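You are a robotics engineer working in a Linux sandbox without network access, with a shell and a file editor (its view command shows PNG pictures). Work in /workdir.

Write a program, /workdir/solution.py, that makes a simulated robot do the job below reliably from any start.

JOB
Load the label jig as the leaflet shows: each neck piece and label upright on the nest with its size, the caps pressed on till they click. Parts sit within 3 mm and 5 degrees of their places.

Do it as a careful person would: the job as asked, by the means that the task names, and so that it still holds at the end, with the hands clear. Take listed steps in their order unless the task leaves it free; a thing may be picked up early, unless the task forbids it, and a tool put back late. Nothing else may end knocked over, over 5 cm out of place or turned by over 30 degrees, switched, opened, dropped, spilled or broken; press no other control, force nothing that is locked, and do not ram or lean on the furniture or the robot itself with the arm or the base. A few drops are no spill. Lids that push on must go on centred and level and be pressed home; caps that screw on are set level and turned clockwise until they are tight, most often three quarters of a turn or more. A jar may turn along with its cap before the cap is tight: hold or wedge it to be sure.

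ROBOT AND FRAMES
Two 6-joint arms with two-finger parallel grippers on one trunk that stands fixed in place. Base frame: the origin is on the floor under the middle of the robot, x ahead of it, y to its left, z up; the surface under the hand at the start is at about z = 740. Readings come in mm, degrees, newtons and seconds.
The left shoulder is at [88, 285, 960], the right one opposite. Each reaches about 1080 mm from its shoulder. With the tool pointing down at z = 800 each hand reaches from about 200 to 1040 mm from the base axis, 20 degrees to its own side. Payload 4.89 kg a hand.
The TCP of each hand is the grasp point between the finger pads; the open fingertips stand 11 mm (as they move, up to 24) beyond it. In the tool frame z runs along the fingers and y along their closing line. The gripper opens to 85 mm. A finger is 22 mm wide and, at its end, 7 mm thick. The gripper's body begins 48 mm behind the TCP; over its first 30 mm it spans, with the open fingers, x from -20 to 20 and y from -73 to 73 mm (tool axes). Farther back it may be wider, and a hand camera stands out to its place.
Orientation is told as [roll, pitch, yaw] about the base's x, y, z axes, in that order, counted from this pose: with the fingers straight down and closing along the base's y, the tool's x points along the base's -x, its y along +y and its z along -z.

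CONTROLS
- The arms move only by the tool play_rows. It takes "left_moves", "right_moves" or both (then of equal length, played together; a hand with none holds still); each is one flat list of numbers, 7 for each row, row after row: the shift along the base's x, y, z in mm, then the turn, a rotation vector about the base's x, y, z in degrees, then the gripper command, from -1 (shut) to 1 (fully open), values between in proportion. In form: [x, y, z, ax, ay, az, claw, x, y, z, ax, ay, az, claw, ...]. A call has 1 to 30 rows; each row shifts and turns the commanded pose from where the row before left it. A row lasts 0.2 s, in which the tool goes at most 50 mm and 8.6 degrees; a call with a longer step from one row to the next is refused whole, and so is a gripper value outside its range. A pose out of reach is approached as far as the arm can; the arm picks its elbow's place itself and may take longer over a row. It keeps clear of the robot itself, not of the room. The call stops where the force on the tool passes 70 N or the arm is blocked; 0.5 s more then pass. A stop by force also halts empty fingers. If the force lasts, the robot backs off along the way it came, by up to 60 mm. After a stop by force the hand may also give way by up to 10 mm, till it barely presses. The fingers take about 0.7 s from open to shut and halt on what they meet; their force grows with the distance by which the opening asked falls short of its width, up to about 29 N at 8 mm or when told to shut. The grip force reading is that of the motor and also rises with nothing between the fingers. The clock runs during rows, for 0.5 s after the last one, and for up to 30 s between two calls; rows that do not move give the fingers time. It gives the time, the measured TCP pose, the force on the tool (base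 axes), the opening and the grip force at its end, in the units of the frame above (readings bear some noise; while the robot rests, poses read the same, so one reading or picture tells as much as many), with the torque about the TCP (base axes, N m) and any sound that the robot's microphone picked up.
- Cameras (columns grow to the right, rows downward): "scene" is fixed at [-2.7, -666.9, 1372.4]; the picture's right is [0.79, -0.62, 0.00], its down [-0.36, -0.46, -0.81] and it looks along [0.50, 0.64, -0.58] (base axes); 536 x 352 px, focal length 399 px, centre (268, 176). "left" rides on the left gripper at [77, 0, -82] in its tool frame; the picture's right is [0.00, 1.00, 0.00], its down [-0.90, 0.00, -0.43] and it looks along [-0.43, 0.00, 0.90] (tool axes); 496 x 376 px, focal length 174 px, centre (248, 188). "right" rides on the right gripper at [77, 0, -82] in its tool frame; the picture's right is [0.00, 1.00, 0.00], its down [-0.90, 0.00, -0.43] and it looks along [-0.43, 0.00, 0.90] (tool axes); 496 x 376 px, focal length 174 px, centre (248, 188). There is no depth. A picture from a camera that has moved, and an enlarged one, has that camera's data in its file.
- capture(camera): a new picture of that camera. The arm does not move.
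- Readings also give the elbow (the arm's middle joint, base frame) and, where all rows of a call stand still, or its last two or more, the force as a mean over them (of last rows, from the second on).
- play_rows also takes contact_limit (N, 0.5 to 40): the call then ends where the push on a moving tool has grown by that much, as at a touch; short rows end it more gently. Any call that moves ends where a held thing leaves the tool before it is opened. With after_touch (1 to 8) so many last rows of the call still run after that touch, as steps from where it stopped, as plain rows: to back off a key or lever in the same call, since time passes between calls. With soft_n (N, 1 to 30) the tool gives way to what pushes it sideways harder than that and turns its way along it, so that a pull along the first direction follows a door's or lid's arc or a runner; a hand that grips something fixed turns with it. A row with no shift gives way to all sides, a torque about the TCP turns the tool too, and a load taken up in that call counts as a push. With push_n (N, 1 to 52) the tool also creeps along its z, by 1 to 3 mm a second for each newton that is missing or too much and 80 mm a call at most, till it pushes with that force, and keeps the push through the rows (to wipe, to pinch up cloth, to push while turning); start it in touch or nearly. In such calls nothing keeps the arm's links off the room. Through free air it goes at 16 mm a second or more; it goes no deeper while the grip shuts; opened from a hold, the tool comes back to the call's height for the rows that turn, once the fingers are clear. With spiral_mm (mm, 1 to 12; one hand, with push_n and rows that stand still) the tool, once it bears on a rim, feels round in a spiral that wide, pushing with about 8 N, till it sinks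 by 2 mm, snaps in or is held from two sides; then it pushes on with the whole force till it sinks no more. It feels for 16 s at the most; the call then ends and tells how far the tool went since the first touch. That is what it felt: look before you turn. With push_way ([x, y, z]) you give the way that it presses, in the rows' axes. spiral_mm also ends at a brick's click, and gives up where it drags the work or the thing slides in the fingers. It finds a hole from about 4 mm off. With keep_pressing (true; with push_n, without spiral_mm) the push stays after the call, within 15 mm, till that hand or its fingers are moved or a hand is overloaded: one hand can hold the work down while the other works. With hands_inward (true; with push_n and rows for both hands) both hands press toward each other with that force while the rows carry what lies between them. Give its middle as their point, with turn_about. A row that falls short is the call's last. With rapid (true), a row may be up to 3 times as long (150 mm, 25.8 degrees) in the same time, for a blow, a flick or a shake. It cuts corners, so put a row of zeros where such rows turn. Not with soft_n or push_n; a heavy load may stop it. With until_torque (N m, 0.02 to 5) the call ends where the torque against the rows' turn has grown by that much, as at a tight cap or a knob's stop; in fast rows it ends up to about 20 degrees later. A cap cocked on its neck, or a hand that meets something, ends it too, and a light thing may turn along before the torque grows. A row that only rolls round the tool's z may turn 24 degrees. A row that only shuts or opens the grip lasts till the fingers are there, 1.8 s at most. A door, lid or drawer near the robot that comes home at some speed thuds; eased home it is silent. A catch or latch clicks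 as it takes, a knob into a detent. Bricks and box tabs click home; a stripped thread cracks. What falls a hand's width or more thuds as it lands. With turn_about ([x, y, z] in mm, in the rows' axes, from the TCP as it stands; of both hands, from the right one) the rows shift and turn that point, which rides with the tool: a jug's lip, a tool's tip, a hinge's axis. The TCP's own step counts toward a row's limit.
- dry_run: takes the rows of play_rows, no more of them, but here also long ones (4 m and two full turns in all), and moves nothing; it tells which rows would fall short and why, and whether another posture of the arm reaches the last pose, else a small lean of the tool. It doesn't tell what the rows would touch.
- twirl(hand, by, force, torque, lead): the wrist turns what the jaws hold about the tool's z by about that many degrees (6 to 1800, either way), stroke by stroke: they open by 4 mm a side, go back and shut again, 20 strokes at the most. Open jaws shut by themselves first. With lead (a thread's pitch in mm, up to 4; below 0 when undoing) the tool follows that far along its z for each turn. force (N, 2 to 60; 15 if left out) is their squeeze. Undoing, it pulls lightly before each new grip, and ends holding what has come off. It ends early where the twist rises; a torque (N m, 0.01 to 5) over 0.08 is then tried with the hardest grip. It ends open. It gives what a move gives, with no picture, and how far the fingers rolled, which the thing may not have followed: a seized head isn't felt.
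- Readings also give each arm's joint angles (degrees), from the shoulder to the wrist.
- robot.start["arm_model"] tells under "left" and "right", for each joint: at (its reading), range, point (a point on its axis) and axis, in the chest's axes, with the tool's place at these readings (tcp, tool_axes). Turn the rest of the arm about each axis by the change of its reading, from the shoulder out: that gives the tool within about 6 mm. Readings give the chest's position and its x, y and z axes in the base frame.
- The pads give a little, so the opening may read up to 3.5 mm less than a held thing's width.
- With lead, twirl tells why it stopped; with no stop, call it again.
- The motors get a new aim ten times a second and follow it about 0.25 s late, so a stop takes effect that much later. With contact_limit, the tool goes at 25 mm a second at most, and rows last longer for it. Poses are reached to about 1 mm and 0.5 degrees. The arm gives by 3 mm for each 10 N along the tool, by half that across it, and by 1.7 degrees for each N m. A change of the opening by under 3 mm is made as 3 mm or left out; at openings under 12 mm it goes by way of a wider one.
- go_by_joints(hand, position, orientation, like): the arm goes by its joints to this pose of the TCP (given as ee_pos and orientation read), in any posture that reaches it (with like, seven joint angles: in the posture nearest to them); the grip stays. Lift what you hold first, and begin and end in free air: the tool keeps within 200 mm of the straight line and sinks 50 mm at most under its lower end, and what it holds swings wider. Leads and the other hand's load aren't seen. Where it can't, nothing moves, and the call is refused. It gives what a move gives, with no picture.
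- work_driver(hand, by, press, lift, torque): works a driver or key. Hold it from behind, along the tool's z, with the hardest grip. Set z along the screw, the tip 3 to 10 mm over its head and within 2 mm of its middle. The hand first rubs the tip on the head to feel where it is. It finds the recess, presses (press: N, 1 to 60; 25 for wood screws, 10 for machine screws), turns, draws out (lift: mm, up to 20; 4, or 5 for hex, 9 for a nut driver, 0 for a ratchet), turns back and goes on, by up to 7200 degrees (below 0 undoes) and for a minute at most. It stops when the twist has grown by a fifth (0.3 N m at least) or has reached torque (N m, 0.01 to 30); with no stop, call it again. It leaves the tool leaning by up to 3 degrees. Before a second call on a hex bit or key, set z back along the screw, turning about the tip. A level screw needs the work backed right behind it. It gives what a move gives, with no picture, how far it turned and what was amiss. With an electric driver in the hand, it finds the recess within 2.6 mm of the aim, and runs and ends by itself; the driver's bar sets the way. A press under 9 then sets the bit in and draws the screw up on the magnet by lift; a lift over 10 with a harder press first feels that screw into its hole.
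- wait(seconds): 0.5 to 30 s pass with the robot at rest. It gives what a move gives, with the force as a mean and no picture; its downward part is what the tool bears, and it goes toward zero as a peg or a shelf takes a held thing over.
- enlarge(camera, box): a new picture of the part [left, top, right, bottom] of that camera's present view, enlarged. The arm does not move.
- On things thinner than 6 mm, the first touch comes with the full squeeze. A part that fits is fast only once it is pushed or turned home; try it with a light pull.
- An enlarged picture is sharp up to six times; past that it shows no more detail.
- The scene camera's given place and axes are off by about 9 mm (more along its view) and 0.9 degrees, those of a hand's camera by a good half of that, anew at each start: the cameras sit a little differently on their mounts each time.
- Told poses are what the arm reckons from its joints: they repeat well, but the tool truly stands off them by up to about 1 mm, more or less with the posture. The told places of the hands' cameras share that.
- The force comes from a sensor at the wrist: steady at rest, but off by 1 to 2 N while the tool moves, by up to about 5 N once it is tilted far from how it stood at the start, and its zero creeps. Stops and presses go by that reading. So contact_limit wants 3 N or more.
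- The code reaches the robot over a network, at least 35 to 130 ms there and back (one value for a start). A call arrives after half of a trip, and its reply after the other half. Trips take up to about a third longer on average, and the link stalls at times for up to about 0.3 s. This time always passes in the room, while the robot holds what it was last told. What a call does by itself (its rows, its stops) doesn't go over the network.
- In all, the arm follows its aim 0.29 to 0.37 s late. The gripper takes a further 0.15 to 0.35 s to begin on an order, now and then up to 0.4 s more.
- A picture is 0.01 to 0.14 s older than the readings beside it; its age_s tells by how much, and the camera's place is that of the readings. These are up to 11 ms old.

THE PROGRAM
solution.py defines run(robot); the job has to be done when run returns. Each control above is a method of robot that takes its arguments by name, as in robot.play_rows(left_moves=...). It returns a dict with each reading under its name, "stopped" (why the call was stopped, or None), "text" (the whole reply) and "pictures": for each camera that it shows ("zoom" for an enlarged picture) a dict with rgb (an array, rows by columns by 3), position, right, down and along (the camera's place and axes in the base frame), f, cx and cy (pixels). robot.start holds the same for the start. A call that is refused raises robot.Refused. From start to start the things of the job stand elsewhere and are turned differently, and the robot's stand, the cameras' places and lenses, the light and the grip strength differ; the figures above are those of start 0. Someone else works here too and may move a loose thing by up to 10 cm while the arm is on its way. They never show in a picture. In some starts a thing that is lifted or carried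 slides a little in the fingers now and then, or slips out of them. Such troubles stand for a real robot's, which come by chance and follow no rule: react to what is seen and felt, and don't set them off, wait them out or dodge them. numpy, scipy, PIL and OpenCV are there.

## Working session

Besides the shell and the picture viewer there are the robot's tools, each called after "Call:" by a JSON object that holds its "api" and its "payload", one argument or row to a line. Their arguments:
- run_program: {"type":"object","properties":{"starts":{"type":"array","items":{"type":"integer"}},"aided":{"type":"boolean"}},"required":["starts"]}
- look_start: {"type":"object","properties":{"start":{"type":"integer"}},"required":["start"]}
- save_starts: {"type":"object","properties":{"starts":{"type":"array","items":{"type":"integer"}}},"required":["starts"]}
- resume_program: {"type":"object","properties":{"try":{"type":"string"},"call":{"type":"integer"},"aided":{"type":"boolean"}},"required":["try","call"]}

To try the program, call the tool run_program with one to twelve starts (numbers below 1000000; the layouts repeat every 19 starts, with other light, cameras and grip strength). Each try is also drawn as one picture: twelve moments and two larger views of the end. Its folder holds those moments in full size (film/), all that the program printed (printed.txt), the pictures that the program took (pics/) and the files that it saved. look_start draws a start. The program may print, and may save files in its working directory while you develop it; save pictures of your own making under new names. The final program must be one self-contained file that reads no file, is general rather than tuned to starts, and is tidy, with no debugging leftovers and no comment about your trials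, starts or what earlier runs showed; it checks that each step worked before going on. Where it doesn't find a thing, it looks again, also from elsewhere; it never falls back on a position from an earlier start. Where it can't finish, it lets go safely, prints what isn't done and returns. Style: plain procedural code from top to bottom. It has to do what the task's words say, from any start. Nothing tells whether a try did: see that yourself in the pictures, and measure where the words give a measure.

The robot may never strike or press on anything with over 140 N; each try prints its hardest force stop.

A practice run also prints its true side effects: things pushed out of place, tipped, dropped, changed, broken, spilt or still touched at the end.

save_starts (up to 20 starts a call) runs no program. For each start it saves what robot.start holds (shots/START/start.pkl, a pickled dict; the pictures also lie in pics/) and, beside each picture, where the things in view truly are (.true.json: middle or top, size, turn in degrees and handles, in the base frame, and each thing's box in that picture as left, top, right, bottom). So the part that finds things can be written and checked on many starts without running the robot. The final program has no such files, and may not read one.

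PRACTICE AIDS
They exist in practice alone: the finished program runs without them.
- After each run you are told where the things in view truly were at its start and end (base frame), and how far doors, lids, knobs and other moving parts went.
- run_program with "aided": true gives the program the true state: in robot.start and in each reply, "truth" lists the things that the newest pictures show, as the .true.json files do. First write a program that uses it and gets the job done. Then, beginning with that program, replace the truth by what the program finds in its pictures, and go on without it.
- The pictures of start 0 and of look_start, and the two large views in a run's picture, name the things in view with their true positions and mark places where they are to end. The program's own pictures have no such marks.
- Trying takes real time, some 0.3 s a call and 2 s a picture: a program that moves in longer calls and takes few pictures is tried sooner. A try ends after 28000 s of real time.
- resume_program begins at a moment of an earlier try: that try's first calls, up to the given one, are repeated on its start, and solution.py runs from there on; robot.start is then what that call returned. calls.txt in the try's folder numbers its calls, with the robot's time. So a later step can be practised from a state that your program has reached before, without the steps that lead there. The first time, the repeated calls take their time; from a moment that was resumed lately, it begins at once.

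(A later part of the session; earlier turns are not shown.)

```bash
cd /workdir && cat build.sh && wc -l src/*.py && cat src/a_base.py
```

```text
#!/bin/bash
cd /workdir; cat src/*.py "$@" > solution.py; python3 -m py_compile solution.py
  579 src/a_base.py
  332 src/b_see.py
  870 src/c_work.py
 1781 total
"""Load the label jig: pads, neck pieces, window guides, clamp caps, labels.

Poses are 4 x 4 matrices in the base frame (mm). A hand's frame lies at its TCP, with z from the
fingertips to the wrist and y along the closing line. A part's frame lies in the middle of its
underside, with z up and y across the edges that the fingers pinch.
"""
import heapq
import itertools
import re

import cv2
import numpy as np
from scipy import ndimage
from scipy.optimize import least_squares
from scipy.spatial.transform import Rotation

SIDE = {"left": 1, "right": -1}
SIZE_HUES = {"S": 47, "M": 218, "L": 3, "XL": 130}

# The jig, in its own frame: origin in the middle of its top, x away from the robot.
TABLE_Z = 740.0
PLATE_HEIGHT = 12.0
STICKERS = [(8, 60), (8, -60), (-82, 60), (-82, -60)]
STICKER_TO_NEST = 44.0
STICKER_TO_WINDOW = 43.0
LANE_X = 6.0
POST_Y = 124.0
POST_TOP = 22.0
NEST_WALLS = [(0, 56.1, 20, 1.5), (30.1, 40, 1.5, 8), (-30.1, 40, 1.5, 8)]

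# The trays, each in its own frame on its top: half sizes, and the middles and half sizes of their rests.
TRAY_HALF = (165, 134.5)
TRAY_BESIDE_JIG = (-35, 295, -4)
RESTS = {"left": [(x, y, 14.5, 35) for x in (39.5, 122.5) for y in (-68, 68)],
         "right": [(x, 98, 7, 20) for x in (-95, -25, 45, 115)]
         + [(x, y, 5, 15) for x in (-105, 105) for y in (-30, -105)]}

CAMERA_IN_HAND = np.array([-77.0, 0.0, 82.0])
WIDE_BOX = [112, 0, 384, 206]
SAFE_Z = 826.0
STILL = [0.0] * 6

world = {}


class Trouble(Exception):
    """A step that could not be done."""


# ---------------------------------------------------------------- poses

def pose(x=0.0, y=0.0, z=0.0, yaw=0.0, pitch=0.0, roll=0.0):
    T = np.eye(4)
    T[:3, :3] = Rotation.from_euler("xyz", [roll, pitch, yaw], degrees=True).as_matrix()
    T[:3, 3] = x, y, z
    return T


def inverse(T):
    return np.linalg.inv(T)


def carry(T, points):
    """Points of the frame T, or of each in a stack of frames, told in the frame that T is told in."""
    shift = T[:3, 3] if T.ndim == 2 else T[:, None, :3, 3]
    return np.asarray(points, float) @ np.swapaxes(T[..., :3, :3], -1, -2) + shift


def yaw_of(T):
    return float(np.degrees(np.arctan2(T[1, 0], T[0, 0])))


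def pitch_of(T):
    return float(np.degrees(np.arcsin(np.clip(-T[2, 0], -1, 1))))


def tilt_of(T):
    return float(np.degrees(np.arccos(np.clip(T[2, 2], -1, 1))))


def wrap(angle, period=360):
    return (angle + period / 2) % period - period / 2


def raised(T, by):
    return pose(z=by) @ T


def at_height(T, z):
    return raised(T, z - T[2, 3])


def levelled(T):
    return pose(*T[:3, 3], yaw_of(T))


def apart(A, B):
    """Level distance between two poses."""
    return float(np.hypot(*(A[:2, 3] - B[:2, 3])))


# ---------------------------------------------------------------- moving

def reading(hand, name):
    return world["reply"][hand + "_" + name]


def hand_pose(hand):
    roll, pitch, yaw = reading(hand, "orientation")
    return pose(*reading(hand, "ee_pos"), yaw, pitch, roll)


def finger_reach(gap):
    """How far the fingertips stand beyond the TCP at this opening."""
    return float(np.interp(gap, [0, 18, 30, 40, 50, 60, 70, 85],
                           [24.2, 24.5, 23.8, 22.7, 21.2, 19.1, 16.4, 11.2]))


def rows_between(A, B, step, turn_step=8):
    """Equal rows from A to B. A long turn about the vertical goes by way of yaw 0."""
    swing = yaw_of(B) - yaw_of(A)
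    if abs(swing) > 170:
        middle = pose(*(A[:3, 3] + B[:3, 3]) / 2, yaw_of(A) + swing / 2, (pitch_of(A) + pitch_of(B)) / 2)
        return rows_between(A, middle, step, turn_step) + rows_between(middle, B, step, turn_step)
    shift = B[:3, 3] - A[:3, 3]
    turn = Rotation.from_matrix(B[:3, :3] @ A[:3, :3].T).as_rotvec(degrees=True)
    count = int(max(1, np.ceil(np.linalg.norm(shift) / step), np.ceil(np.linalg.norm(turn) / turn_step)))
    return [[*(shift / count), *(turn / count)]] * count


def rows_through(hand, waypoints, step, turn_step=8):
    starts = [hand_pose(hand), *waypoints]
    return [row for A, B in zip(starts, waypoints) for row in rows_between(A, B, step, turn_step)]


def with_claw(hand, rows):
    claw = np.clip(world["gap"][hand] / 42.5 - 1, -1, 1)
    return {hand + "_moves": [float(v) for row in rows for v in (*row, claw)]}


def play(hand, rows, **options):
    """Play rows of six numbers at the hand's present opening. Tells why they stopped, if they did."""
    for first in range(0, len(rows), 30):
        reply = world["reply"] = world["robot"].play_rows(**with_claw(hand, rows[first:first + 30]), **options)
        world["clicks"] += bool(re.search(r"heard[^\n]*(snap|click)", reply["text"]))
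        if reply["stopped"]:
            world["slipped"] |= "left the tool" in reply["stopped"]
            return reply["stopped"]
    return None


def move(hand, *waypoints, step=45, **options):
    """Go in straight lines through the waypoints. Tells why it stopped, if it did."""
    return play(hand, rows_through(hand, waypoints, step) + [STILL], **options)


def set_gap(hand, gap):
    world["gap"][hand] = gap
    play(hand, [STILL] * 2)


def rise(hand, by):
    return move(hand, raised(hand_pose(hand), by), step=20)


def lower(hand, goal, beyond=0.0, step=2.5, force=4):
    """Go down gently to the goal and beyond it till something is touched. Tells how high over the goal it ended."""
    move(hand, raised(goal, 5), raised(goal, -beyond), step=step, contact_limit=force)
    return hand_pose(hand)[2, 3] - goal[2, 3]


def hand_hull(gap):
    """Balls (x, y, z, radius) that stand for the hand at this opening."""
    tip = -finger_reach(gap)
    fingers = [(x, side * (gap / 2 + out), z, 0) for side in (-1, 1) for x in np.linspace(-11, 11, 5)
               for z in np.arange(tip, 20, 6) for out in (0, 7 if z < tip + 9 else 16)]
    body = [(0, y, z, 20) for y in np.linspace(-1, 1, 5) * (gap / 2 + 11) for z in (45, 70)]
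    wrist = [(0, 0, z, 50) for z in range(135, 300, 40)]
    return np.array(fingers + body + wrist + [(*CAMERA_IN_HAND, 28), (-45, 0, 100, 28)])


def solid(T, x, y, z, doubt=0.5):
    """A box that spans these ranges of the frame T; doubt is how much smaller the thing may be."""
    ranges = np.array([x, y, z], float)
    middle, half = T @ pose(*ranges.mean(1)), np.ptp(ranges, axis=1) / 2
    return dict(into=inverse(middle), half=half, top=middle[2, 3] + abs(middle[2, :3]) @ half, doubt=doubt)


def block(T, x, y, half_x, half_y, height, doubt=0.5):
    """A box that stands on the plane z = 0 of the frame T."""
    return solid(T, (x - half_x, x + half_x), (y - half_y, y + half_y), (0, height), doubt)


def clearances(G, hull, solids):
    """How far the hand at G stays from each solid."""
    into = np.array([box["into"] for box in solids]).reshape(-1, 4, 4) @ G
    halves = np.array([box["half"] for box in solids]).reshape(-1, 3, 1)
    outside = abs(into[:, :3, :3] @ hull[:, :3].T + into[:, :3, 3:]) - halves
    return (np.linalg.norm(np.maximum(outside, 0), axis=1) + np.minimum(outside.max(1), 0) - hull[:, 3]).min(1)


def fits(G, hull, solids):
    return all(clearances(G, hull, solids) > [-box["doubt"] for box in solids])


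def terrain(solids):
    """A map of how high the solids reach, a mm to the pixel."""
    heights = np.zeros((1200, 1800), np.float32)
    for box in sorted(solids, key=lambda box: box["top"]):
        corners = carry(inverse(box["into"]), list(itertools.product(*zip(-box["half"], box["half"]))))
        hull = cv2.convexHull(np.round(corners[:, 1::-1] + [900, 0]).astype(np.int32))
        cv2.fillConvexPoly(heights, hull, float(box["top"]))
    return heights


def ground(heights, points):
    """How high the map is under each point."""
    rows, columns = np.round(points[..., 0]).astype(int), np.round(points[..., 1]).astype(int) + 900
    return heights[rows.clip(0, 1199), columns.clip(0, 1799)]


def short_rows(hand, rows):
    """The numbers of the rows that the arm could not follow."""
    text = world["robot"].dry_run(**with_claw(hand, rows))["text"]
    return [int(n) for n in re.findall(r"\d+", text.split("(")[0])] if "short" in text else []


def route(hand, *goals):
    """Waypoints that lead up to a safe height, across, and down through the goals; None if there is no way."""
    here, hull = hand_pose(hand), hand_hull(world["gap"][hand])
    long_load = world["held"] is not None and world["held"]["kind"] == "guide"
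    for height in (SAFE_Z + 24 * long_load, SAFE_Z + 90):
        up, over = (at_height(T, max(T[2, 3], height)) for T in (here, goals[0]))
        moved, turned = up.copy(), over.copy()
        moved[:3, 3], turned[:3, 3] = over[:3, 3], up[:3, 3]
        ascent = [up] if up[2, 3] > here[2, 3] + 1 else []
        descent = goals[1:] if np.allclose(over, goals[0]) else goals
        for across in ([over], [moved, over], [turned, over]):
            waypoints = [*ascent, *across, *descent]
            rows = rows_through(hand, waypoints, 200, 40)
            short = short_rows(hand, rows) if len(rows) <= 30 else [0]
            if len(rows) in short:
                return None
            if not short and all(fits(G, hull, world["furniture"]) for G in poses_along(here, rows)):
                return waypoints
    return None


def poses_along(T, rows):
    for row in rows:
        T = T.copy()
        T[:3, :3] = Rotation.from_rotvec(row[3:], degrees=True).as_matrix() @ T[:3, :3]
        T[:3, 3] += row[:3]
        yield T


def travel(hand, goal, gap=None):
    """Go to the goal by a safe way, and to the opening meanwhile."""
    waypoints = route(hand, goal)
    if not waypoints:
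        raise Trouble(f"the {hand} hand does not reach {np.round(goal[:3, 3])}")
    if gap is not None:
        world["gap"][hand] = gap
    stopped = move(hand, *waypoints)
    if stopped or np.linalg.norm(hand_pose(hand)[:3, 3] - goal[:3, 3]) > 6:
        raise Trouble(f"the {hand} hand stopped on its way ({stopped or 'it fell short'})")


def park(hand):
    travel(hand, pose(430, world["room"][1, 3] + SIDE[hand] * 400, 1020))


# ---------------------------------------------------------------- pictures

def mounted(picture, mount):
    """The camera's pose, corrected by its mount's error (mm, then degrees, in camera axes)."""
    T = np.eye(4)
    T[:3, :3] = np.stack([picture["right"], picture["down"], picture["along"]], 1)
    T[:3, 3] = picture["position"]
    return T @ pose(*mount[:3], mount[5], mount[4], mount[3])


def make_view(picture, camera):
    rgb = np.asarray(picture["rgb"], np.float32) / world["white"][camera]
    view = dict(picture, rgb=rgb, T=mounted(picture, world["mount"][camera]), hand=None)
    if camera in SIDE:
        view.update(hand=hand_pose(camera), gap=reading(camera, "finger_gap"))
    view["free"] = free_pixels(view)
    return view


def project(view, points):
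    local = (np.asarray(points, float) - view["T"][:3, 3]) @ view["T"][:3, :3]
    depth = np.maximum(local[..., 2:], 1e-3)
    return local[..., :2] / depth * view["f"] + [view["cx"] - 0.5, view["cy"] - 0.5]


def free_pixels(view):
    """Where the hand's own fingers and body do not hide the scene."""
    free = np.ones(view["rgb"].shape[:2], np.uint8)
    if view["hand"] is not None:
        inner, tip = view["gap"] / 2 - 1, -finger_reach(view["gap"]) - 1.5
        boxes = [((-22, 40), (-75, 75), (47, 60))]
        for s in (-1, 1):
            boxes.append(((-13, 13), (s * inner, s * (inner + 11)), (tip, 20)))
            boxes.append(((-13, 13), (s * inner, s * (inner + 17)), (tip + 9, 20)))
            boxes.append(((-20, 20), (s * 0.85 * inner, s * 80), (tip + 36, 50)))
        for box in boxes:
            corners = project(view, carry(view["hand"], list(itertools.product(*box))))
            cv2.fillConvexPoly(free, cv2.convexHull(np.round(corners).astype(np.int32)), 0)
    return free.astype(np.float32)


def look(hand, box=WIDE_BOX):
    picture = world["robot"].enlarge(camera=hand, box=[float(v) for v in box])["pictures"]["zoom"]
    return make_view(picture, hand)


def look_at(hand, points, margin=12):
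    """An enlarged picture of the smallest part of the camera's view that holds the points."""
    whole = world["lens"][hand]
    whole = dict(whole, T=hand_pose(hand) @ whole["in_hand"] @ pose(*world["mount"][hand][:3]))
    height, width = whole["rgb"].shape[:2]
    pixels = project(whole, points)
    low = np.clip(pixels.min(0) - margin, 0, [width, height])
    high = np.clip(pixels.max(0) + margin, 0, [width, height])
    half = np.array([width, height]) / 2 * np.clip(max((high - low) / [width, height]), 1 / 6, 0.98)
    middle = np.clip((low + high) / 2, half, [width, height] - half)
    return look(hand, [*(middle - half), *(middle + half)])


def sample(image, pixels):
    pixels = np.asarray(pixels, np.float32)
    return cv2.remap(image, pixels[..., 0], pixels[..., 1], cv2.INTER_LINEAR)


def grid(half, grain):
    return np.arange(-round(half / grain), round(half / grain) + 1) * grain


def top_view(view, frame, half_x, half_y, grain):
    """The plane z = 0 of the frame as seen from above: colours, where they are valid, and places."""
    x, y = np.meshgrid(grid(half_x, grain), grid(half_y, grain), indexing="ij")
    places = carry(frame, np.stack([x, y, 0 * x], -1))
    pixels = project(view, places)
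    return sample(view["rgb"], pixels), sample(view["free"], pixels) > 0.99, places


def hue_saturation(rgb):
    hsv = cv2.cvtColor(np.asarray(rgb, np.float32), cv2.COLOR_RGB2HSV)
    return hsv[..., 0], hsv[..., 1]


def ramp(value, low, high):
    return np.clip((value - low) / (high - low), 0, 1)


def in_box(x, y, half_x, half_y):
    return (abs(x) <= half_x) & (abs(y) <= half_y)


def search(likeness, frame, grain, pattern, radius, yaws, least, spacing):
    """Scores and poses, best first, where a top view matches a pattern.

    pattern(x, y) gives the area that should be alike and the area that should not.
    """
    x, y = np.meshgrid(grid(radius, grain), grid(radius, grain), indexing="ij")
    best = np.full(likeness.shape, -1.0, np.float32)
    best_yaw = np.zeros(likeness.shape)
    for yaw in yaws:
        c, s = np.cos(np.radians(yaw)), np.sin(np.radians(yaw))
        alike, unlike = pattern(c * x + s * y, c * y - s * x)
        kernel = (alike / alike.sum() - unlike / unlike.sum()).astype(np.float32)
        score = cv2.filter2D(likeness.astype(np.float32), -1, kernel, borderType=cv2.BORDER_CONSTANT)
        best_yaw[score > best] = yaw
        best = np.maximum(best, score)
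    i, j = np.indices(best.shape)
    x, y = (i - (best.shape[0] - 1) / 2) * grain, (j - (best.shape[1] - 1) / 2) * grain
    found = []
    while best.max() > least and len(found) < 16:
        peak = np.unravel_index(best.argmax(), best.shape)
        found.append((float(best[peak]), frame @ pose(x[peak], y[peak], 0, best_yaw[peak])))
        best[np.hypot(x - x[peak], y - y[peak]) < spacing] = -1
    return found


def camera_over(target, distance, yaw=0.0, pitch=0.0, roll=0.0):
    """The hand's pose that has the target in the middle of the wide picture."""
    T = pose(0, 0, 0, yaw, pitch, roll)
    sight = np.array([0.02, 0.0, -1.0])
    T[:3, 3] = np.asarray(target) - T[:3, :3] @ (CAMERA_IN_HAND + distance * sight)
    return T


def stand_over(hand, point, distance):
    """Bring the camera over the point, higher or leaning if need be. Tells whether it got there."""
    for more, pitch in ((0, 0), (0, 12), (60, 0), (60, 20), (120, 0)):
        goal = camera_over(point, distance + more, 0, pitch)
        if route(hand, goal):
            travel(hand, goal, gap=85)
            return True
    return False


# ---------------------------------------------------------------- the jig and the cameras' mounts

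def size_of(rgb):
    """The size that the colourful ones among these pixels stand for, or None."""
    hue, saturation = hue_saturation(np.reshape(rgb, (-1, 1, 3)))
    shares = {size: np.mean((abs(wrap(hue - tone)) < 26) & (saturation > 0.2)) for size, tone in SIZE_HUES.items()}
    size = max(shares, key=shares.get)
    return size if shares[size] > 0.25 else None


def plate_pattern(x, y):
    stickers = sum(in_box(x - sx, y - sy, 9, 25) for sx, sy in STICKERS)
    return stickers, in_box(x + 25, y, 68, 115) & ~(stickers > 0)


def spot_plate(view):
    """The jig's rough pose and the size that each nest's sticker names, or None."""
    area = pose(550, 0, TABLE_Z + PLATE_HEIGHT)
    rgb, valid, _ = top_view(view, area, 350, 500, 2.5)
    colourful = ramp(hue_saturation(rgb)[1], 0.2, 0.4) * valid
    for _, plate in search(colourful, area, 2.5, plate_pattern, 150, range(-60, 61, 3), 0.4, 100):
        sizes = [size_of(top_view(view, plate @ pose(*at), 6, 22, 1)[0]) for at in STICKERS]
        if set(sizes) == set(SIZE_HUES):
            return plate, sizes
    return None


def find_plate():
    """Look for the jig with all cameras, from several places if need be."""
    for x, y in ((480, 230), (600, 230), (380, 230), (520, 450)):
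        for hand in SIDE:
            travel(hand, pose(x, SIDE[hand] * y, 1080), gap=85)
        for camera in ("left", "right", "scene"):
            found = spot_plate(make_view(world["robot"].capture(camera=camera)["pictures"][camera], camera))
            if found:
                return found
    raise Trouble("the jig was not found")


def has_colour(rgb, index):
    """Which pixels have the colour of a nest's sticker."""
    hue, saturation = hue_saturation(rgb)
    return (abs(wrap(hue - SIZE_HUES[world["sizes"][index]])) < 24) & (saturation > 0.3)


def sticker_middle(view, plate, index, within=28):
    """The middle of a nest's sticker, if the view shows all of it so near to where it should be."""
    grain = 0.3 if within < 50 else 0.6
    rgb, valid, places = top_view(view, plate @ pose(*STICKERS[index]), 9 + within, 25 + within, grain)
    inner = ndimage.binary_erosion(np.ones_like(valid))
    labels, _ = ndimage.label(has_colour(rgb, index) & valid)
    for label in np.nonzero(np.bincount(labels.ravel())[1:] > 450 / grain ** 2)[0] + 1:
        rows, columns = np.nonzero(labels == label)
        hull = cv2.convexHull(np.stack([columns, rows], 1).astype(np.int32))
        patch = cv2.fillConvexPoly(np.zeros(labels.shape, np.uint8), hull, 1) > 0
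        short, long = sorted(np.array(cv2.minAreaRect(hull)[1]) * grain)
        whole = abs(long / short - 50 / 18) < 0.3 and abs(long - 50) < 10
        if whole and (valid & inner)[ndimage.binary_dilation(patch, iterations=3)].all():
            return places[patch].mean(0)
    return None


def calibrate(hand, plate):
    """Look at the jig from several sides to learn the camera's mount and where this hand finds the jig."""
    travel(hand, camera_over(carry(plate, [-37, 0, 0]), 260, yaw_of(plate), 5))
    views = [look(hand)]
    plate, world["sizes"] = spot_plate(views[0]) or (plate, world["sizes"])
    for aside, distance, *turn in ((0, 185, 90, 15, 0), (0, 185, 0, 28, 0), (110, 200, 0, 0, 0), (0, 170, 0, 0, 0),
                                   (-110, 200, 0, 0, 0), (0, 185, -90, 15, 0), (0, 240, -90, 0, 0),
                                   (0, 200, 0, 10, 18 * SIDE[hand])):
        turn[0] += yaw_of(plate)
        travel(hand, camera_over(carry(plate, [-37, aside, 0]), distance, *turn))
        views.append(look_at(hand, carry(plate, list(itertools.product((-100, 26), (-95, 95), [0])))))
    bare, _, _ = top_view(views[0], plate, 90, 130, 2)
    bare = bare[(bare.max(-1) < 235) & (bare.min(-1) > 60)]
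    white = np.median(bare / bare.mean(-1, keepdims=True), 0)
    world["white"][hand] = white
    views = [dict(view, rgb=view["rgb"] / white) for view in views]
    guess = [0] * 6 + [*plate[:3, 3], yaw_of(plate)]
    for _ in range(2):
        views = [dict(view, T=mounted(view, guess[:6])) for view in views]
        seen = []
        for view, index in itertools.product(views, range(4)):
            middle = sticker_middle(view, pose(*guess[6:]), index)
            if middle is not None:
                seen.append((view, index, project(view, middle)))
        if len(seen) < 14:
            raise Trouble(f"the {hand} camera sees too little of the jig")

        def misfit(v):
            return np.concatenate([
                project(dict(view, T=mounted(view, v[:6])), carry(pose(*v[6:]), [*STICKERS[index], 0])) - pixel
                for view, index, pixel in seen])
        guess = least_squares(misfit, guess, loss="soft_l1", f_scale=0.5).x
    if np.median(abs(misfit(guess))) > 1:
        raise Trouble(f"the {hand} camera's views of the jig do not agree")
    world["mount"][hand] = guess[:6]
    world["plate"][hand] = pose(*guess[6:])


def jig_in_place(view, plate):
    """Whether the view shows a corner of a sticker just where it should be."""
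    x, y = np.meshgrid(grid(5.5, 0.5), grid(5.5, 0.5), indexing="ij")
    for index, side, end in itertools.product(range(4), (-1, 1), (-1, 1)):
        rgb, valid, _ = top_view(view, plate @ pose(*STICKERS[index]) @ pose(9 * side, 25 * end), 5.5, 5.5, 0.5)
        coloured, outward = has_colour(rgb, index), np.maximum(x * side, y * end)
        if valid.all() and coloured[outward < -1.2].mean() > 0.9 and coloured[outward > 1.2].mean() < 0.04:
            return True
    return False


def follow_jig(hand):
    """Make sure that the jig still stands where it did, and find it anew if not. Tells whether the hand moved."""
    plate = world["plate"][hand]
    known = carry(plate, [(*at, 0) for at in STICKERS])
    if jig_in_place(look_at(hand, known, 45), plate):
        return False
    for aside, distance in ((0, 260), (-110, 320), (110, 320), (0, 400)):
        travel(hand, camera_over(known.mean(0) + [0, aside, 0], distance))
        view = look(hand)
        middles = [sticker_middle(view, plate, index, 140) for index in range(4)]
        pairs = np.array([(a, b) for a, b in zip(known, middles) if b is not None])
        if len(pairs) < 2:
            continue
        moved = least_squares(lambda v: (carry(pose(*v[:2], 0, v[2]), pairs[:, 0]) - pairs[:, 1]).ravel(), [0] * 3)
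        if abs(moved.fun).max() < 1:
            if abs(pairs[:, 0] - pairs[:, 1]).max() > 1.2:
                shift = pose(*moved.x[:2], 0, moved.x[2])
                world["plate"] = {name: shift @ T for name, T in world["plate"].items()}
                for part in world["parts"]:
                    if part["place"] is not None:
                        part["T"] = shift @ part["T"]
            return True
    raise Trouble("the jig is no longer to be seen")


def mark_room(room):
    """Mark out the leaflet's stand, the cloth and the bin; room is where the jig belongs between the trays."""
    stand = room @ pose(150, 0, -PLATE_HEIGHT, pitch=30)
    world.update(room=room, furniture=[solid(stand, (0, 100), (-330, 330), (0, 70), 32),
                                       solid(stand, (0, 100), (-330, 330), (70, 290), 12),
                                       solid(room, (-5, 150), (-700, -420), (-12, 65), 12),
                                       solid(room, (155, 450), (-700, -395), (-12, 130), 12)])


def learn_jig():
    """Find the jig and calibrate both hands on it."""
    for _ in range(3):
        plate, world["sizes"] = find_plate()
        if not world["furniture"]:
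            mark_room(plate)
        try:
            for hand, other in (("right", "left"), ("left", "right")):
                park(other)
                calibrate(hand, plate)
            if apart(*world["plate"].values()) < 5:
                return
        except Trouble as trouble:
            print(f"Trying again: {trouble}.")
    raise Trouble("the jig could not be measured")


def begin(robot):
    """Set up what is known at the start."""
    world.clear()
    world.update(robot=robot, reply=robot.start, gap=dict(left=85, right=85), room=pose(), plate={}, tray={}, lens={},
                 furniture=[], parts=[], tried=[], failed=[], held=None, slipped=False, lost_at=None,
                 false=[], clicks=0, clicked=set())
    world["mount"] = {camera: np.zeros(6) for camera in ("left", "right", "scene")}
    world["white"] = {camera: np.ones(3, np.float32) for camera in ("left", "right", "scene")}
    for hand in SIDE:
        picture = robot.start["pictures"][hand]
        world["lens"][hand] = dict(picture, in_hand=inverse(hand_pose(hand)) @ mounted(picture, np.zeros(6)))
```

```bash
cd /workdir && cat src/b_see.py
```

```text
# ---------------------------------------------------------------- what the parts look like

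PAD_HALF = (54.1, 28.05)
NECK_HALF_WIDTH = {"S": 47.5, "M": 49.0, "L": 50.5, "XL": 52.0, None: 49.75}
LABEL_HALF_LENGTH = {"S": 28.1, "M": 28.4, "L": 28.7, "XL": 29.0, None: 28.55}
CAP_RADIUS, CAP_HEIGHT = 9.0, 17.0

# The boxes that each kind of part fills: x and y of the middle, half length, half width, height.
BULK = {"pad": [(0, 0, 54, 28, 8)], "neck piece": [(0, 0, 50, 27, 1.5)], "cap": [(0, 0, 8.5, 8.5, 17)],
        "label": [(0, 0, 29, 14, 0.5)],
        "guide": [(0, 19.6, 135, 2.4, 3), (0, -19.6, 135, 2.4, 3), (0, 0, 28, 22, 3), (113.5, 0, 21.5, 22, 3),
                  (-113.5, 0, 21.5, 22, 3), (0, 0, 15, 7, 21)]}
LOOSE_SLACK = (10, 10, 8, 10, 6, 8)


def redness(rgb):
    return ramp(rgb[..., 0] / (rgb[..., 1] + 3), 1.45, 2.1)


def oliveness(rgb):
    red, green, blue = np.moveaxis(rgb + 1, -1, 0)
    return np.minimum(ramp(green / red, 0.8, 0.97), ramp(green / blue, 1.15, 1.55))


def darkness(rgb, width):
    """How much darker each pixel is than what lies round it, for things narrower than width pixels."""
    value = rgb.max(-1).astype(np.float32)
    around = cv2.morphologyEx(value, cv2.MORPH_CLOSE, np.ones((int(width) | 1,) * 2, np.uint8))
    return 1 - (value + 1) / (around + 1)


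def without_holes(image, width):
    disc = cv2.getStructuringElement(cv2.MORPH_ELLIPSE, (int(width) | 1,) * 2)
    return cv2.morphologyEx(image.astype(np.float32), cv2.MORPH_CLOSE, disc)


def likeness(kind, rgb, grain):
    """How much each pixel, grain mm wide, looks like a part of this kind."""
    if kind == "tray":
        return ramp(hue_saturation(rgb)[1], 0.15, 0.35)
    if kind == "pad":
        return redness(rgb)
    if kind == "neck piece":
        return without_holes(oliveness(rgb), 6 / grain)
    if kind == "cap":
        return -np.log(rgb.max(-1) + 15)
    return darkness(rgb, max(3, 5 / grain)) * (4.5 if kind == "guide" else 2.2)


def in_neck(x, y, grown):
    inside = np.hypot(x / (50 + grown), (y - 27) / (54 + grown)) <= 1
    return inside & (y <= 20 + grown + 7 * (x / 50) ** 2)


def tray_pattern(x, y):
    inside = in_box(x, y, *TRAY_HALF)
    return inside & ~in_box(x, y, *np.subtract(TRAY_HALF, 16)), in_box(x, y, *np.add(TRAY_HALF, 16)) & ~inside


def pad_pattern(x, y):
    return in_box(x, y, 53, 27), in_box(x, y, 62, 36) & ~in_box(x, y, 56, 30)


def neck_pattern(x, y):
    return in_neck(x, y, -1), in_neck(x, y, 8) & ~in_neck(x, y, 2)


def label_pattern(x, y):
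    return in_box(x, y, 27, 13), in_box(x, y, 36, 22) & ~in_box(x, y, 31, 17)


def knob_pattern(x, y):
    return in_box(x, y, 15, 6.5), in_box(x, y, 28, 18) & ~in_box(x, y, 22, 12)


def cap_pattern(x, y):
    return np.hypot(x, y) < 8, abs(np.hypot(x, y) - 18) < 2.5


# For each kind: its pattern, the pattern's radius, the turns to try, the height of the pattern over
# the underside, the least score of a find and the least distance between two parts.
SEARCH = {
    "pad": (pad_pattern, 74, range(0, 180, 4), 7, 0.55, 45),
    "neck piece": (neck_pattern, 70, range(0, 360, 5), 1.5, 0.55, 35),
    "guide": (knob_pattern, 34, range(0, 180, 4), 13, 0.72, 30),
    "cap": (cap_pattern, 22, [0], 9, 0.4, 15),
    "label": (label_pattern, 44, range(0, 180, 5), 0, 0.25, 32),
}


def spot(view, kind, centre, half):
    """Rough poses, best first, of the parts of a kind that lie within half of the centre and as high."""
    pattern, radius, yaws, height, least, spacing = SEARCH[kind]
    frame = pose(*centre[:2], centre[2] + height)
    grain = 1.0 if kind in ("guide", "label") else 1.5
    rgb, valid, _ = top_view(view, frame, half + radius, half + radius, grain)
    if kind == "label":
        contrast = np.interp(np.linalg.norm(view["T"][:3, 3] - centre) / view["f"], [0.4, 1], [0.45, 0.2])
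        alike = ramp(darkness(rgb, 5 / grain), contrast / 5, contrast) * valid
    elif kind in ("guide", "cap"):
        alike = ramp(darkness(rgb, 45 / grain), 0.25, 0.6) * ramp(np.ptp(rgb, axis=-1), 60, 30) * valid
    else:
        alike = likeness(kind, rgb, grain) * valid
    found = search(alike, frame, grain, pattern, radius, yaws, least, spacing)
    return [raised(T, -height) for _, T in found if apart(T, frame) < half * 1.42]


def trace(corners, spacing, closed=True):
    """Points along a chain of corners, and the chain's direction at each."""
    corners = np.asarray(corners, float)
    points, tangents = [], []
    for a, b in zip(corners, np.roll(corners, -1, 0) if closed else corners[1:]):
        length = np.linalg.norm(b - a)
        count = max(1, round(length / spacing))
        points += [a + (b - a) * (i + 0.5) / count for i in range(count)]
        tangents += [(b - a) / length] * count
    return np.array(points), np.array(tangents)


def oblong(x0, x1, half_y, z, spacing):
    """The sides of an oblong, anticlockwise and short of its corners."""
    points, tangents = trace([(x0, -half_y, z), (x1, -half_y, z), (x1, half_y, z), (x0, half_y, z)], spacing)
    keep = np.maximum(half_y - abs(points[:, 1]), np.minimum(points[:, 0] - x0, x1 - points[:, 0])) > 2.5
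    return points[keep], tangents[keep]


def outline(kind, size, view, T):
    """The part's outline in this view as points and directions in its own frame."""
    if kind == "tray":
        return oblong(-TRAY_HALF[0], *TRAY_HALF, 0, 5)
    if kind == "label":
        return oblong(2.1 - LABEL_HALF_LENGTH[size], LABEL_HALF_LENGTH[size] - 2.1, 12.15, 0.3, 1.5)
    if kind == "guide":
        windows = oblong(27.85, 92.15, 17.2, 3, 3), oblong(-92.15, -27.85, 17.2, 3, 3)
        return [np.concatenate(both) for both in zip(*windows)]
    if kind == "cap":
        angles = np.radians(np.arange(0, 360, 7.5))
        body = np.array([(r * np.cos(a), r * np.sin(a), z) for a in angles
                         for r, z in ((CAP_RADIUS, 0), (CAP_RADIUS, 15), (8.4, 16.4), (7, CAP_HEIGHT))])
        hull = cv2.convexHull(project(view, carry(T, body)).astype(np.float32), clockwise=True, returnPoints=False)
        return trace(body[hull.ravel()], 0.7)
    if kind == "pad":
        squeezed = min(PAD_HALF[1], view["gap"] / 2)
        (points, tangents), height, rounding = oblong(-PAD_HALF[0], PAD_HALF[0], squeezed, 0, 3), 8.0, 2.4
    else:
        half = NECK_HALF_WIDTH[size]
        rim = [(-half * np.cos(a), 27 - 54 * np.sin(a), 0) for a in np.linspace(0.04, np.pi - 0.04, 50)]
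        hem = [(half * u, 20 + 7 * u * u, 0) for u in np.linspace(0.94, -0.94, 40)]
        points, tangents = (np.concatenate(both) for both in zip(trace(rim, 3, False), trace(hem, 3, False)))
        height, rounding = 1.5, 0.75
    outward = np.cross(tangents, [0, 0, 1])
    sight = carry(inverse(T), view["T"][:3, 3]) - points
    slant = np.arctan2((sight * outward).sum(1), sight[:, 2])
    points[:, 2] = np.where(slant > 0, rounding, height - rounding) - rounding * np.sin(slant)
    return points - outward * (rounding * (1 - np.cos(slant)))[:, None], tangents


def find_edges(view, image, T, points, tangents, reach, line):
    """Look across the outline, reach mm either way, for its edge or for the middle of its dark line.

    Gives the points that are in sight against a background unlike the part, the pixel found for each,
    the direction across, the mm in a pixel, and whether anything was found there.
    """
    pixels = project(view, carry(T, points))
    along = project(view, carry(T, points + 0.1 * tangents)) - pixels
    across = along[:, ::-1] * [-1, 1] / (np.linalg.norm(along, axis=1, keepdims=True) + 1e-9)
    scale = (carry(T, points) - view["T"][:3, 3]) @ view["T"][:3, 2] / view["f"]
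    offsets = grid(reach / np.median(scale) + 4, 0.5)
    rays = pixels[:, None] + across[:, None] * offsets[None, :, None]
    seen = sample(view["free"], rays).min(1) > 0.99
    if line:
        strength = ndimage.gaussian_filter1d(sample(image, rays), max(1.5, 0.9 / np.median(scale)), axis=1)
    else:
        strength = -8 * ndimage.gaussian_filter1d(sample(image, rays), 2.5, axis=1, order=1)
        seen &= sample(image, rays[:, -4:]).mean(1) < 0.5
    rows = np.arange(len(points))
    nearness = 1 - 0.4 * (offsets / offsets[-1]) ** 2
    peak = (strength * nearness)[:, 7:-7].argmax(1) + 7
    near = peak[:, None] + np.arange(-6, 7)
    if line:
        weights = np.maximum(strength[rows[:, None], near] - 0.7 * strength[rows, peak][:, None], 1e-6)
        shift = (weights * offsets[near]).sum(1) / weights.sum(1)
    else:
        colours = sample(view["rgb"], rays)[rows[:, None], near]
        step = colours[:, :2].mean(1) - colours[:, -2:].mean(1)
        inside = ((colours - colours[:, -2:].mean(1)[:, None]) * step[:, None]).sum(-1) / (
            (step ** 2).sum(-1, keepdims=True) + 1e-6)
        shift = offsets[peak] + (np.clip(inside, 0, 1).sum(1) - 6.5) * 0.5
    found = strength[rows, peak] > 0.25
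    return [v[seen] for v in (points, pixels + across * shift[:, None], across, scale, found)]


def fit(views, kind, size, T, slack, in_sight=0.6):
    """Refine a part's pose from its outline. slack: how far (mm, degrees) x, y, z, yaw, pitch, roll may be off.

    Gives the pose and the share of the outline in sight that the pictures bear out.
    """
    images = [likeness(kind, view["rgb"], np.linalg.norm(T[:3, 3] - view["T"][:3, 3]) / view["f"])
              for view in views]
    first, change = T, np.zeros(6)
    for reach in (min(6, max(slack[:3])), 3, 1.2):
        edges = [find_edges(view, image, T, *outline(kind, size, view, T), reach, kind in ("guide", "label"))
                 for view, image in zip(views, images)]
        found = np.concatenate([edge[4] for edge in edges])
        if found.sum() < 15:
            return first, 0.0

        def misfit(v):
            return np.concatenate([
                ((project(view, carry(first @ pose(*v), points)) - pixels) * across).sum(1) * scale
                for view, (points, pixels, across, scale, _) in zip(views, edges)])[found]

        def cost(v):
            error = misfit(v) / (reach / 5)
            return np.concatenate([np.sign(error) * np.sqrt(np.log1p(error ** 2)) * 0.5, v / slack])
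        change = least_squares(cost, change, x_scale=np.minimum(slack, 1)).x
        T = first @ pose(*change)
    whole = sum(len(outline(kind, size, view, T)[0]) for view in views)
    return T, float((abs(misfit(change)) < 0.5).sum() / max(len(found), in_sight * whole))


def best_fit(views, kind, size, starts, slack, in_sight=0.6):
    """The best of the fits from these poses; a good one ends the search."""
    best = starts[0], 0.0
    for start in starts:
        T, support = fit(views, kind, size, start, slack, in_sight)
        if support > best[1] + 0.03:
            best = T, support
        if support > 0.85:
            break
    return best


def marked_size(view, kind, T):
    """The size that the coloured mark on a neck piece or label names, or None."""
    mark = (pose(-38.5, 10.3, 1.5), 5.5, 5.5) if kind == "neck piece" else (pose(19.6, 0, 0.3), 4.5, 10)
    rgb, valid, _ = top_view(view, T @ mark[0], *mark[1:], 0.4)
    if valid.mean() < 0.4:
        return None
    rgb = rgb[valid]
    if kind == "label":
        return size_of(rgb[rgb.max(-1) >= np.percentile(rgb.max(-1), 25)])
    cloth = np.median(hue_saturation(top_view(view, T @ pose(0, -5, 1.5), 20, 10, 1)[0])[1])
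    hue, saturation = hue_saturation(rgb[:, None])
    return size_of(np.where((abs(hue - 55) < 35) & (saturation < 1.35 * cloth), 128, rgb))


def middle_of(part):
    return carry(part["T"], [0, 0, CAP_HEIGHT / 2 if part["kind"] == "cap" else 0])


def extent(kind):
    return np.max(BULK[kind], 0)[2:]


def look_at_part(hand, kind, T, around=12):
    x, y, z = extent(kind) + [around, around, 0]
    return look_at(hand, carry(T, list(itertools.product((-x, x), (-y, y), (0, z)))))


def bore_showing(views, T):
    """How much darker the bore is than its rim in the view that faces the cap's open end best; 0.2 if none does."""
    facing = [-carry(inverse(T), view["T"][:3, 3])[2] / np.linalg.norm(view["T"][:3, 3] - T[:3, 3]) for view in views]
    contrasts = []
    for view in (view for view, cosine in zip(views, facing) if cosine > max(0.2, 0.7 * max(facing))):
        value = top_view(view, T, 7, 7, 0.25)[0].max(-1)
        radius = np.hypot(*np.meshgrid(grid(7, 0.25), grid(7, 0.25)))
        bore, rim = (np.percentile(value[ring], 30) + 1 for ring in (radius < 3.3, abs(radius - 6) < 1))
        contrasts.append(1 - bore / rim)
    return max(contrasts, default=0.2)


def fit_cap(views, middle):
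    """The pose of a cap, whether it stands, lies or is upside down, and how well the views bear it out."""
    guesses = [(pose(*middle), (10, 10, 10, 0.01, 1, 1))]
    guesses += [(pose(*middle, yaw, 90), (10, 10, 10, 0.01, 5, 30)) for yaw in range(0, 180, 30)]
    T, support = max((fit(views, "cap", None, T @ pose(z=-CAP_HEIGHT / 2), slack) for T, slack in guesses),
                     key=lambda result: result[1])
    return max(T, T @ pose(z=CAP_HEIGHT, pitch=180), key=lambda T: bore_showing(views, T)), support


def recognise(view, kind, centre, half):
    """The part of this kind that the view shows best within half of the centre, or None."""
    found = []
    for T in spot(view, kind, centre, half)[:2]:
        size = None
        if kind == "cap":
            T, support = fit_cap([view], raised(T, CAP_HEIGHT / 2)[:3, 3])
        elif kind == "guide":
            T, support = best_fit([view], kind, None, [T @ pose(yaw=yaw) for yaw in (0, -4, 4, -8, 8)], LOOSE_SLACK)
        elif kind == "pad":
            T, support = fit([view], kind, None, T, LOOSE_SLACK)
        else:
            starts = [T @ pose(*shift) for shift in ((0, 0), (4, 0), (-4, 0), (0, 4), (0, -4))]
            T, _ = best_fit([view], kind, None, starts, (10, 10, 1, 10, 1, 1))
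            if kind == "label" and not marked_size(view, kind, T):
                T = T @ pose(yaw=180)
            size = marked_size(view, kind, T)
            T, support = fit([view], kind, size, T, LOOSE_SLACK) if size else (T, 0)
        if support > 0.35 and -15 < T[2, 3] - TABLE_Z < 60:
            found.append(dict(kind=kind, size=size, T=T, support=support, place=None))
        if support > 0.8:
            break
    return max(found, key=lambda part: part["support"], default=None)


def locate_tray(hand):
    """Measure where the tray on this hand's side stands, unless it is known and cannot be made out now."""
    x, y, z = TRAY_BESIDE_JIG
    tray = world["tray"].get(hand, world["plate"][hand] @ pose(x, SIDE[hand] * y, z))
    for distance in (340, 380, 440):
        if stand_over(hand, tray[:3, 3], distance):
            view = look(hand)
            rgb, valid, _ = top_view(view, tray, 330, 330, 3)
            alike = np.where(valid, likeness("tray", rgb, 3), 0.5)
            found = search(alike, tray, 3, tray_pattern, 240, range(-30, 31, 2), 0.25, 200)
            tray = found[0][1] if found else tray
            measured, support = fit([view], "tray", None, tray, (10, 10, 0.01, 3, 0.01, 0.01))
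            if support > 0.5:
                world["tray"][hand] = measured
                return
    if hand not in world["tray"]:
        raise Trouble(f"the {hand} tray was not found")


def learn_room():
    learn_jig()
    for hand in SIDE:
        locate_tray(hand)
        park(hand)
    x, y, z = TRAY_BESIDE_JIG
    mark_room(world["tray"]["left"] @ pose(-x, -y, -z))
```

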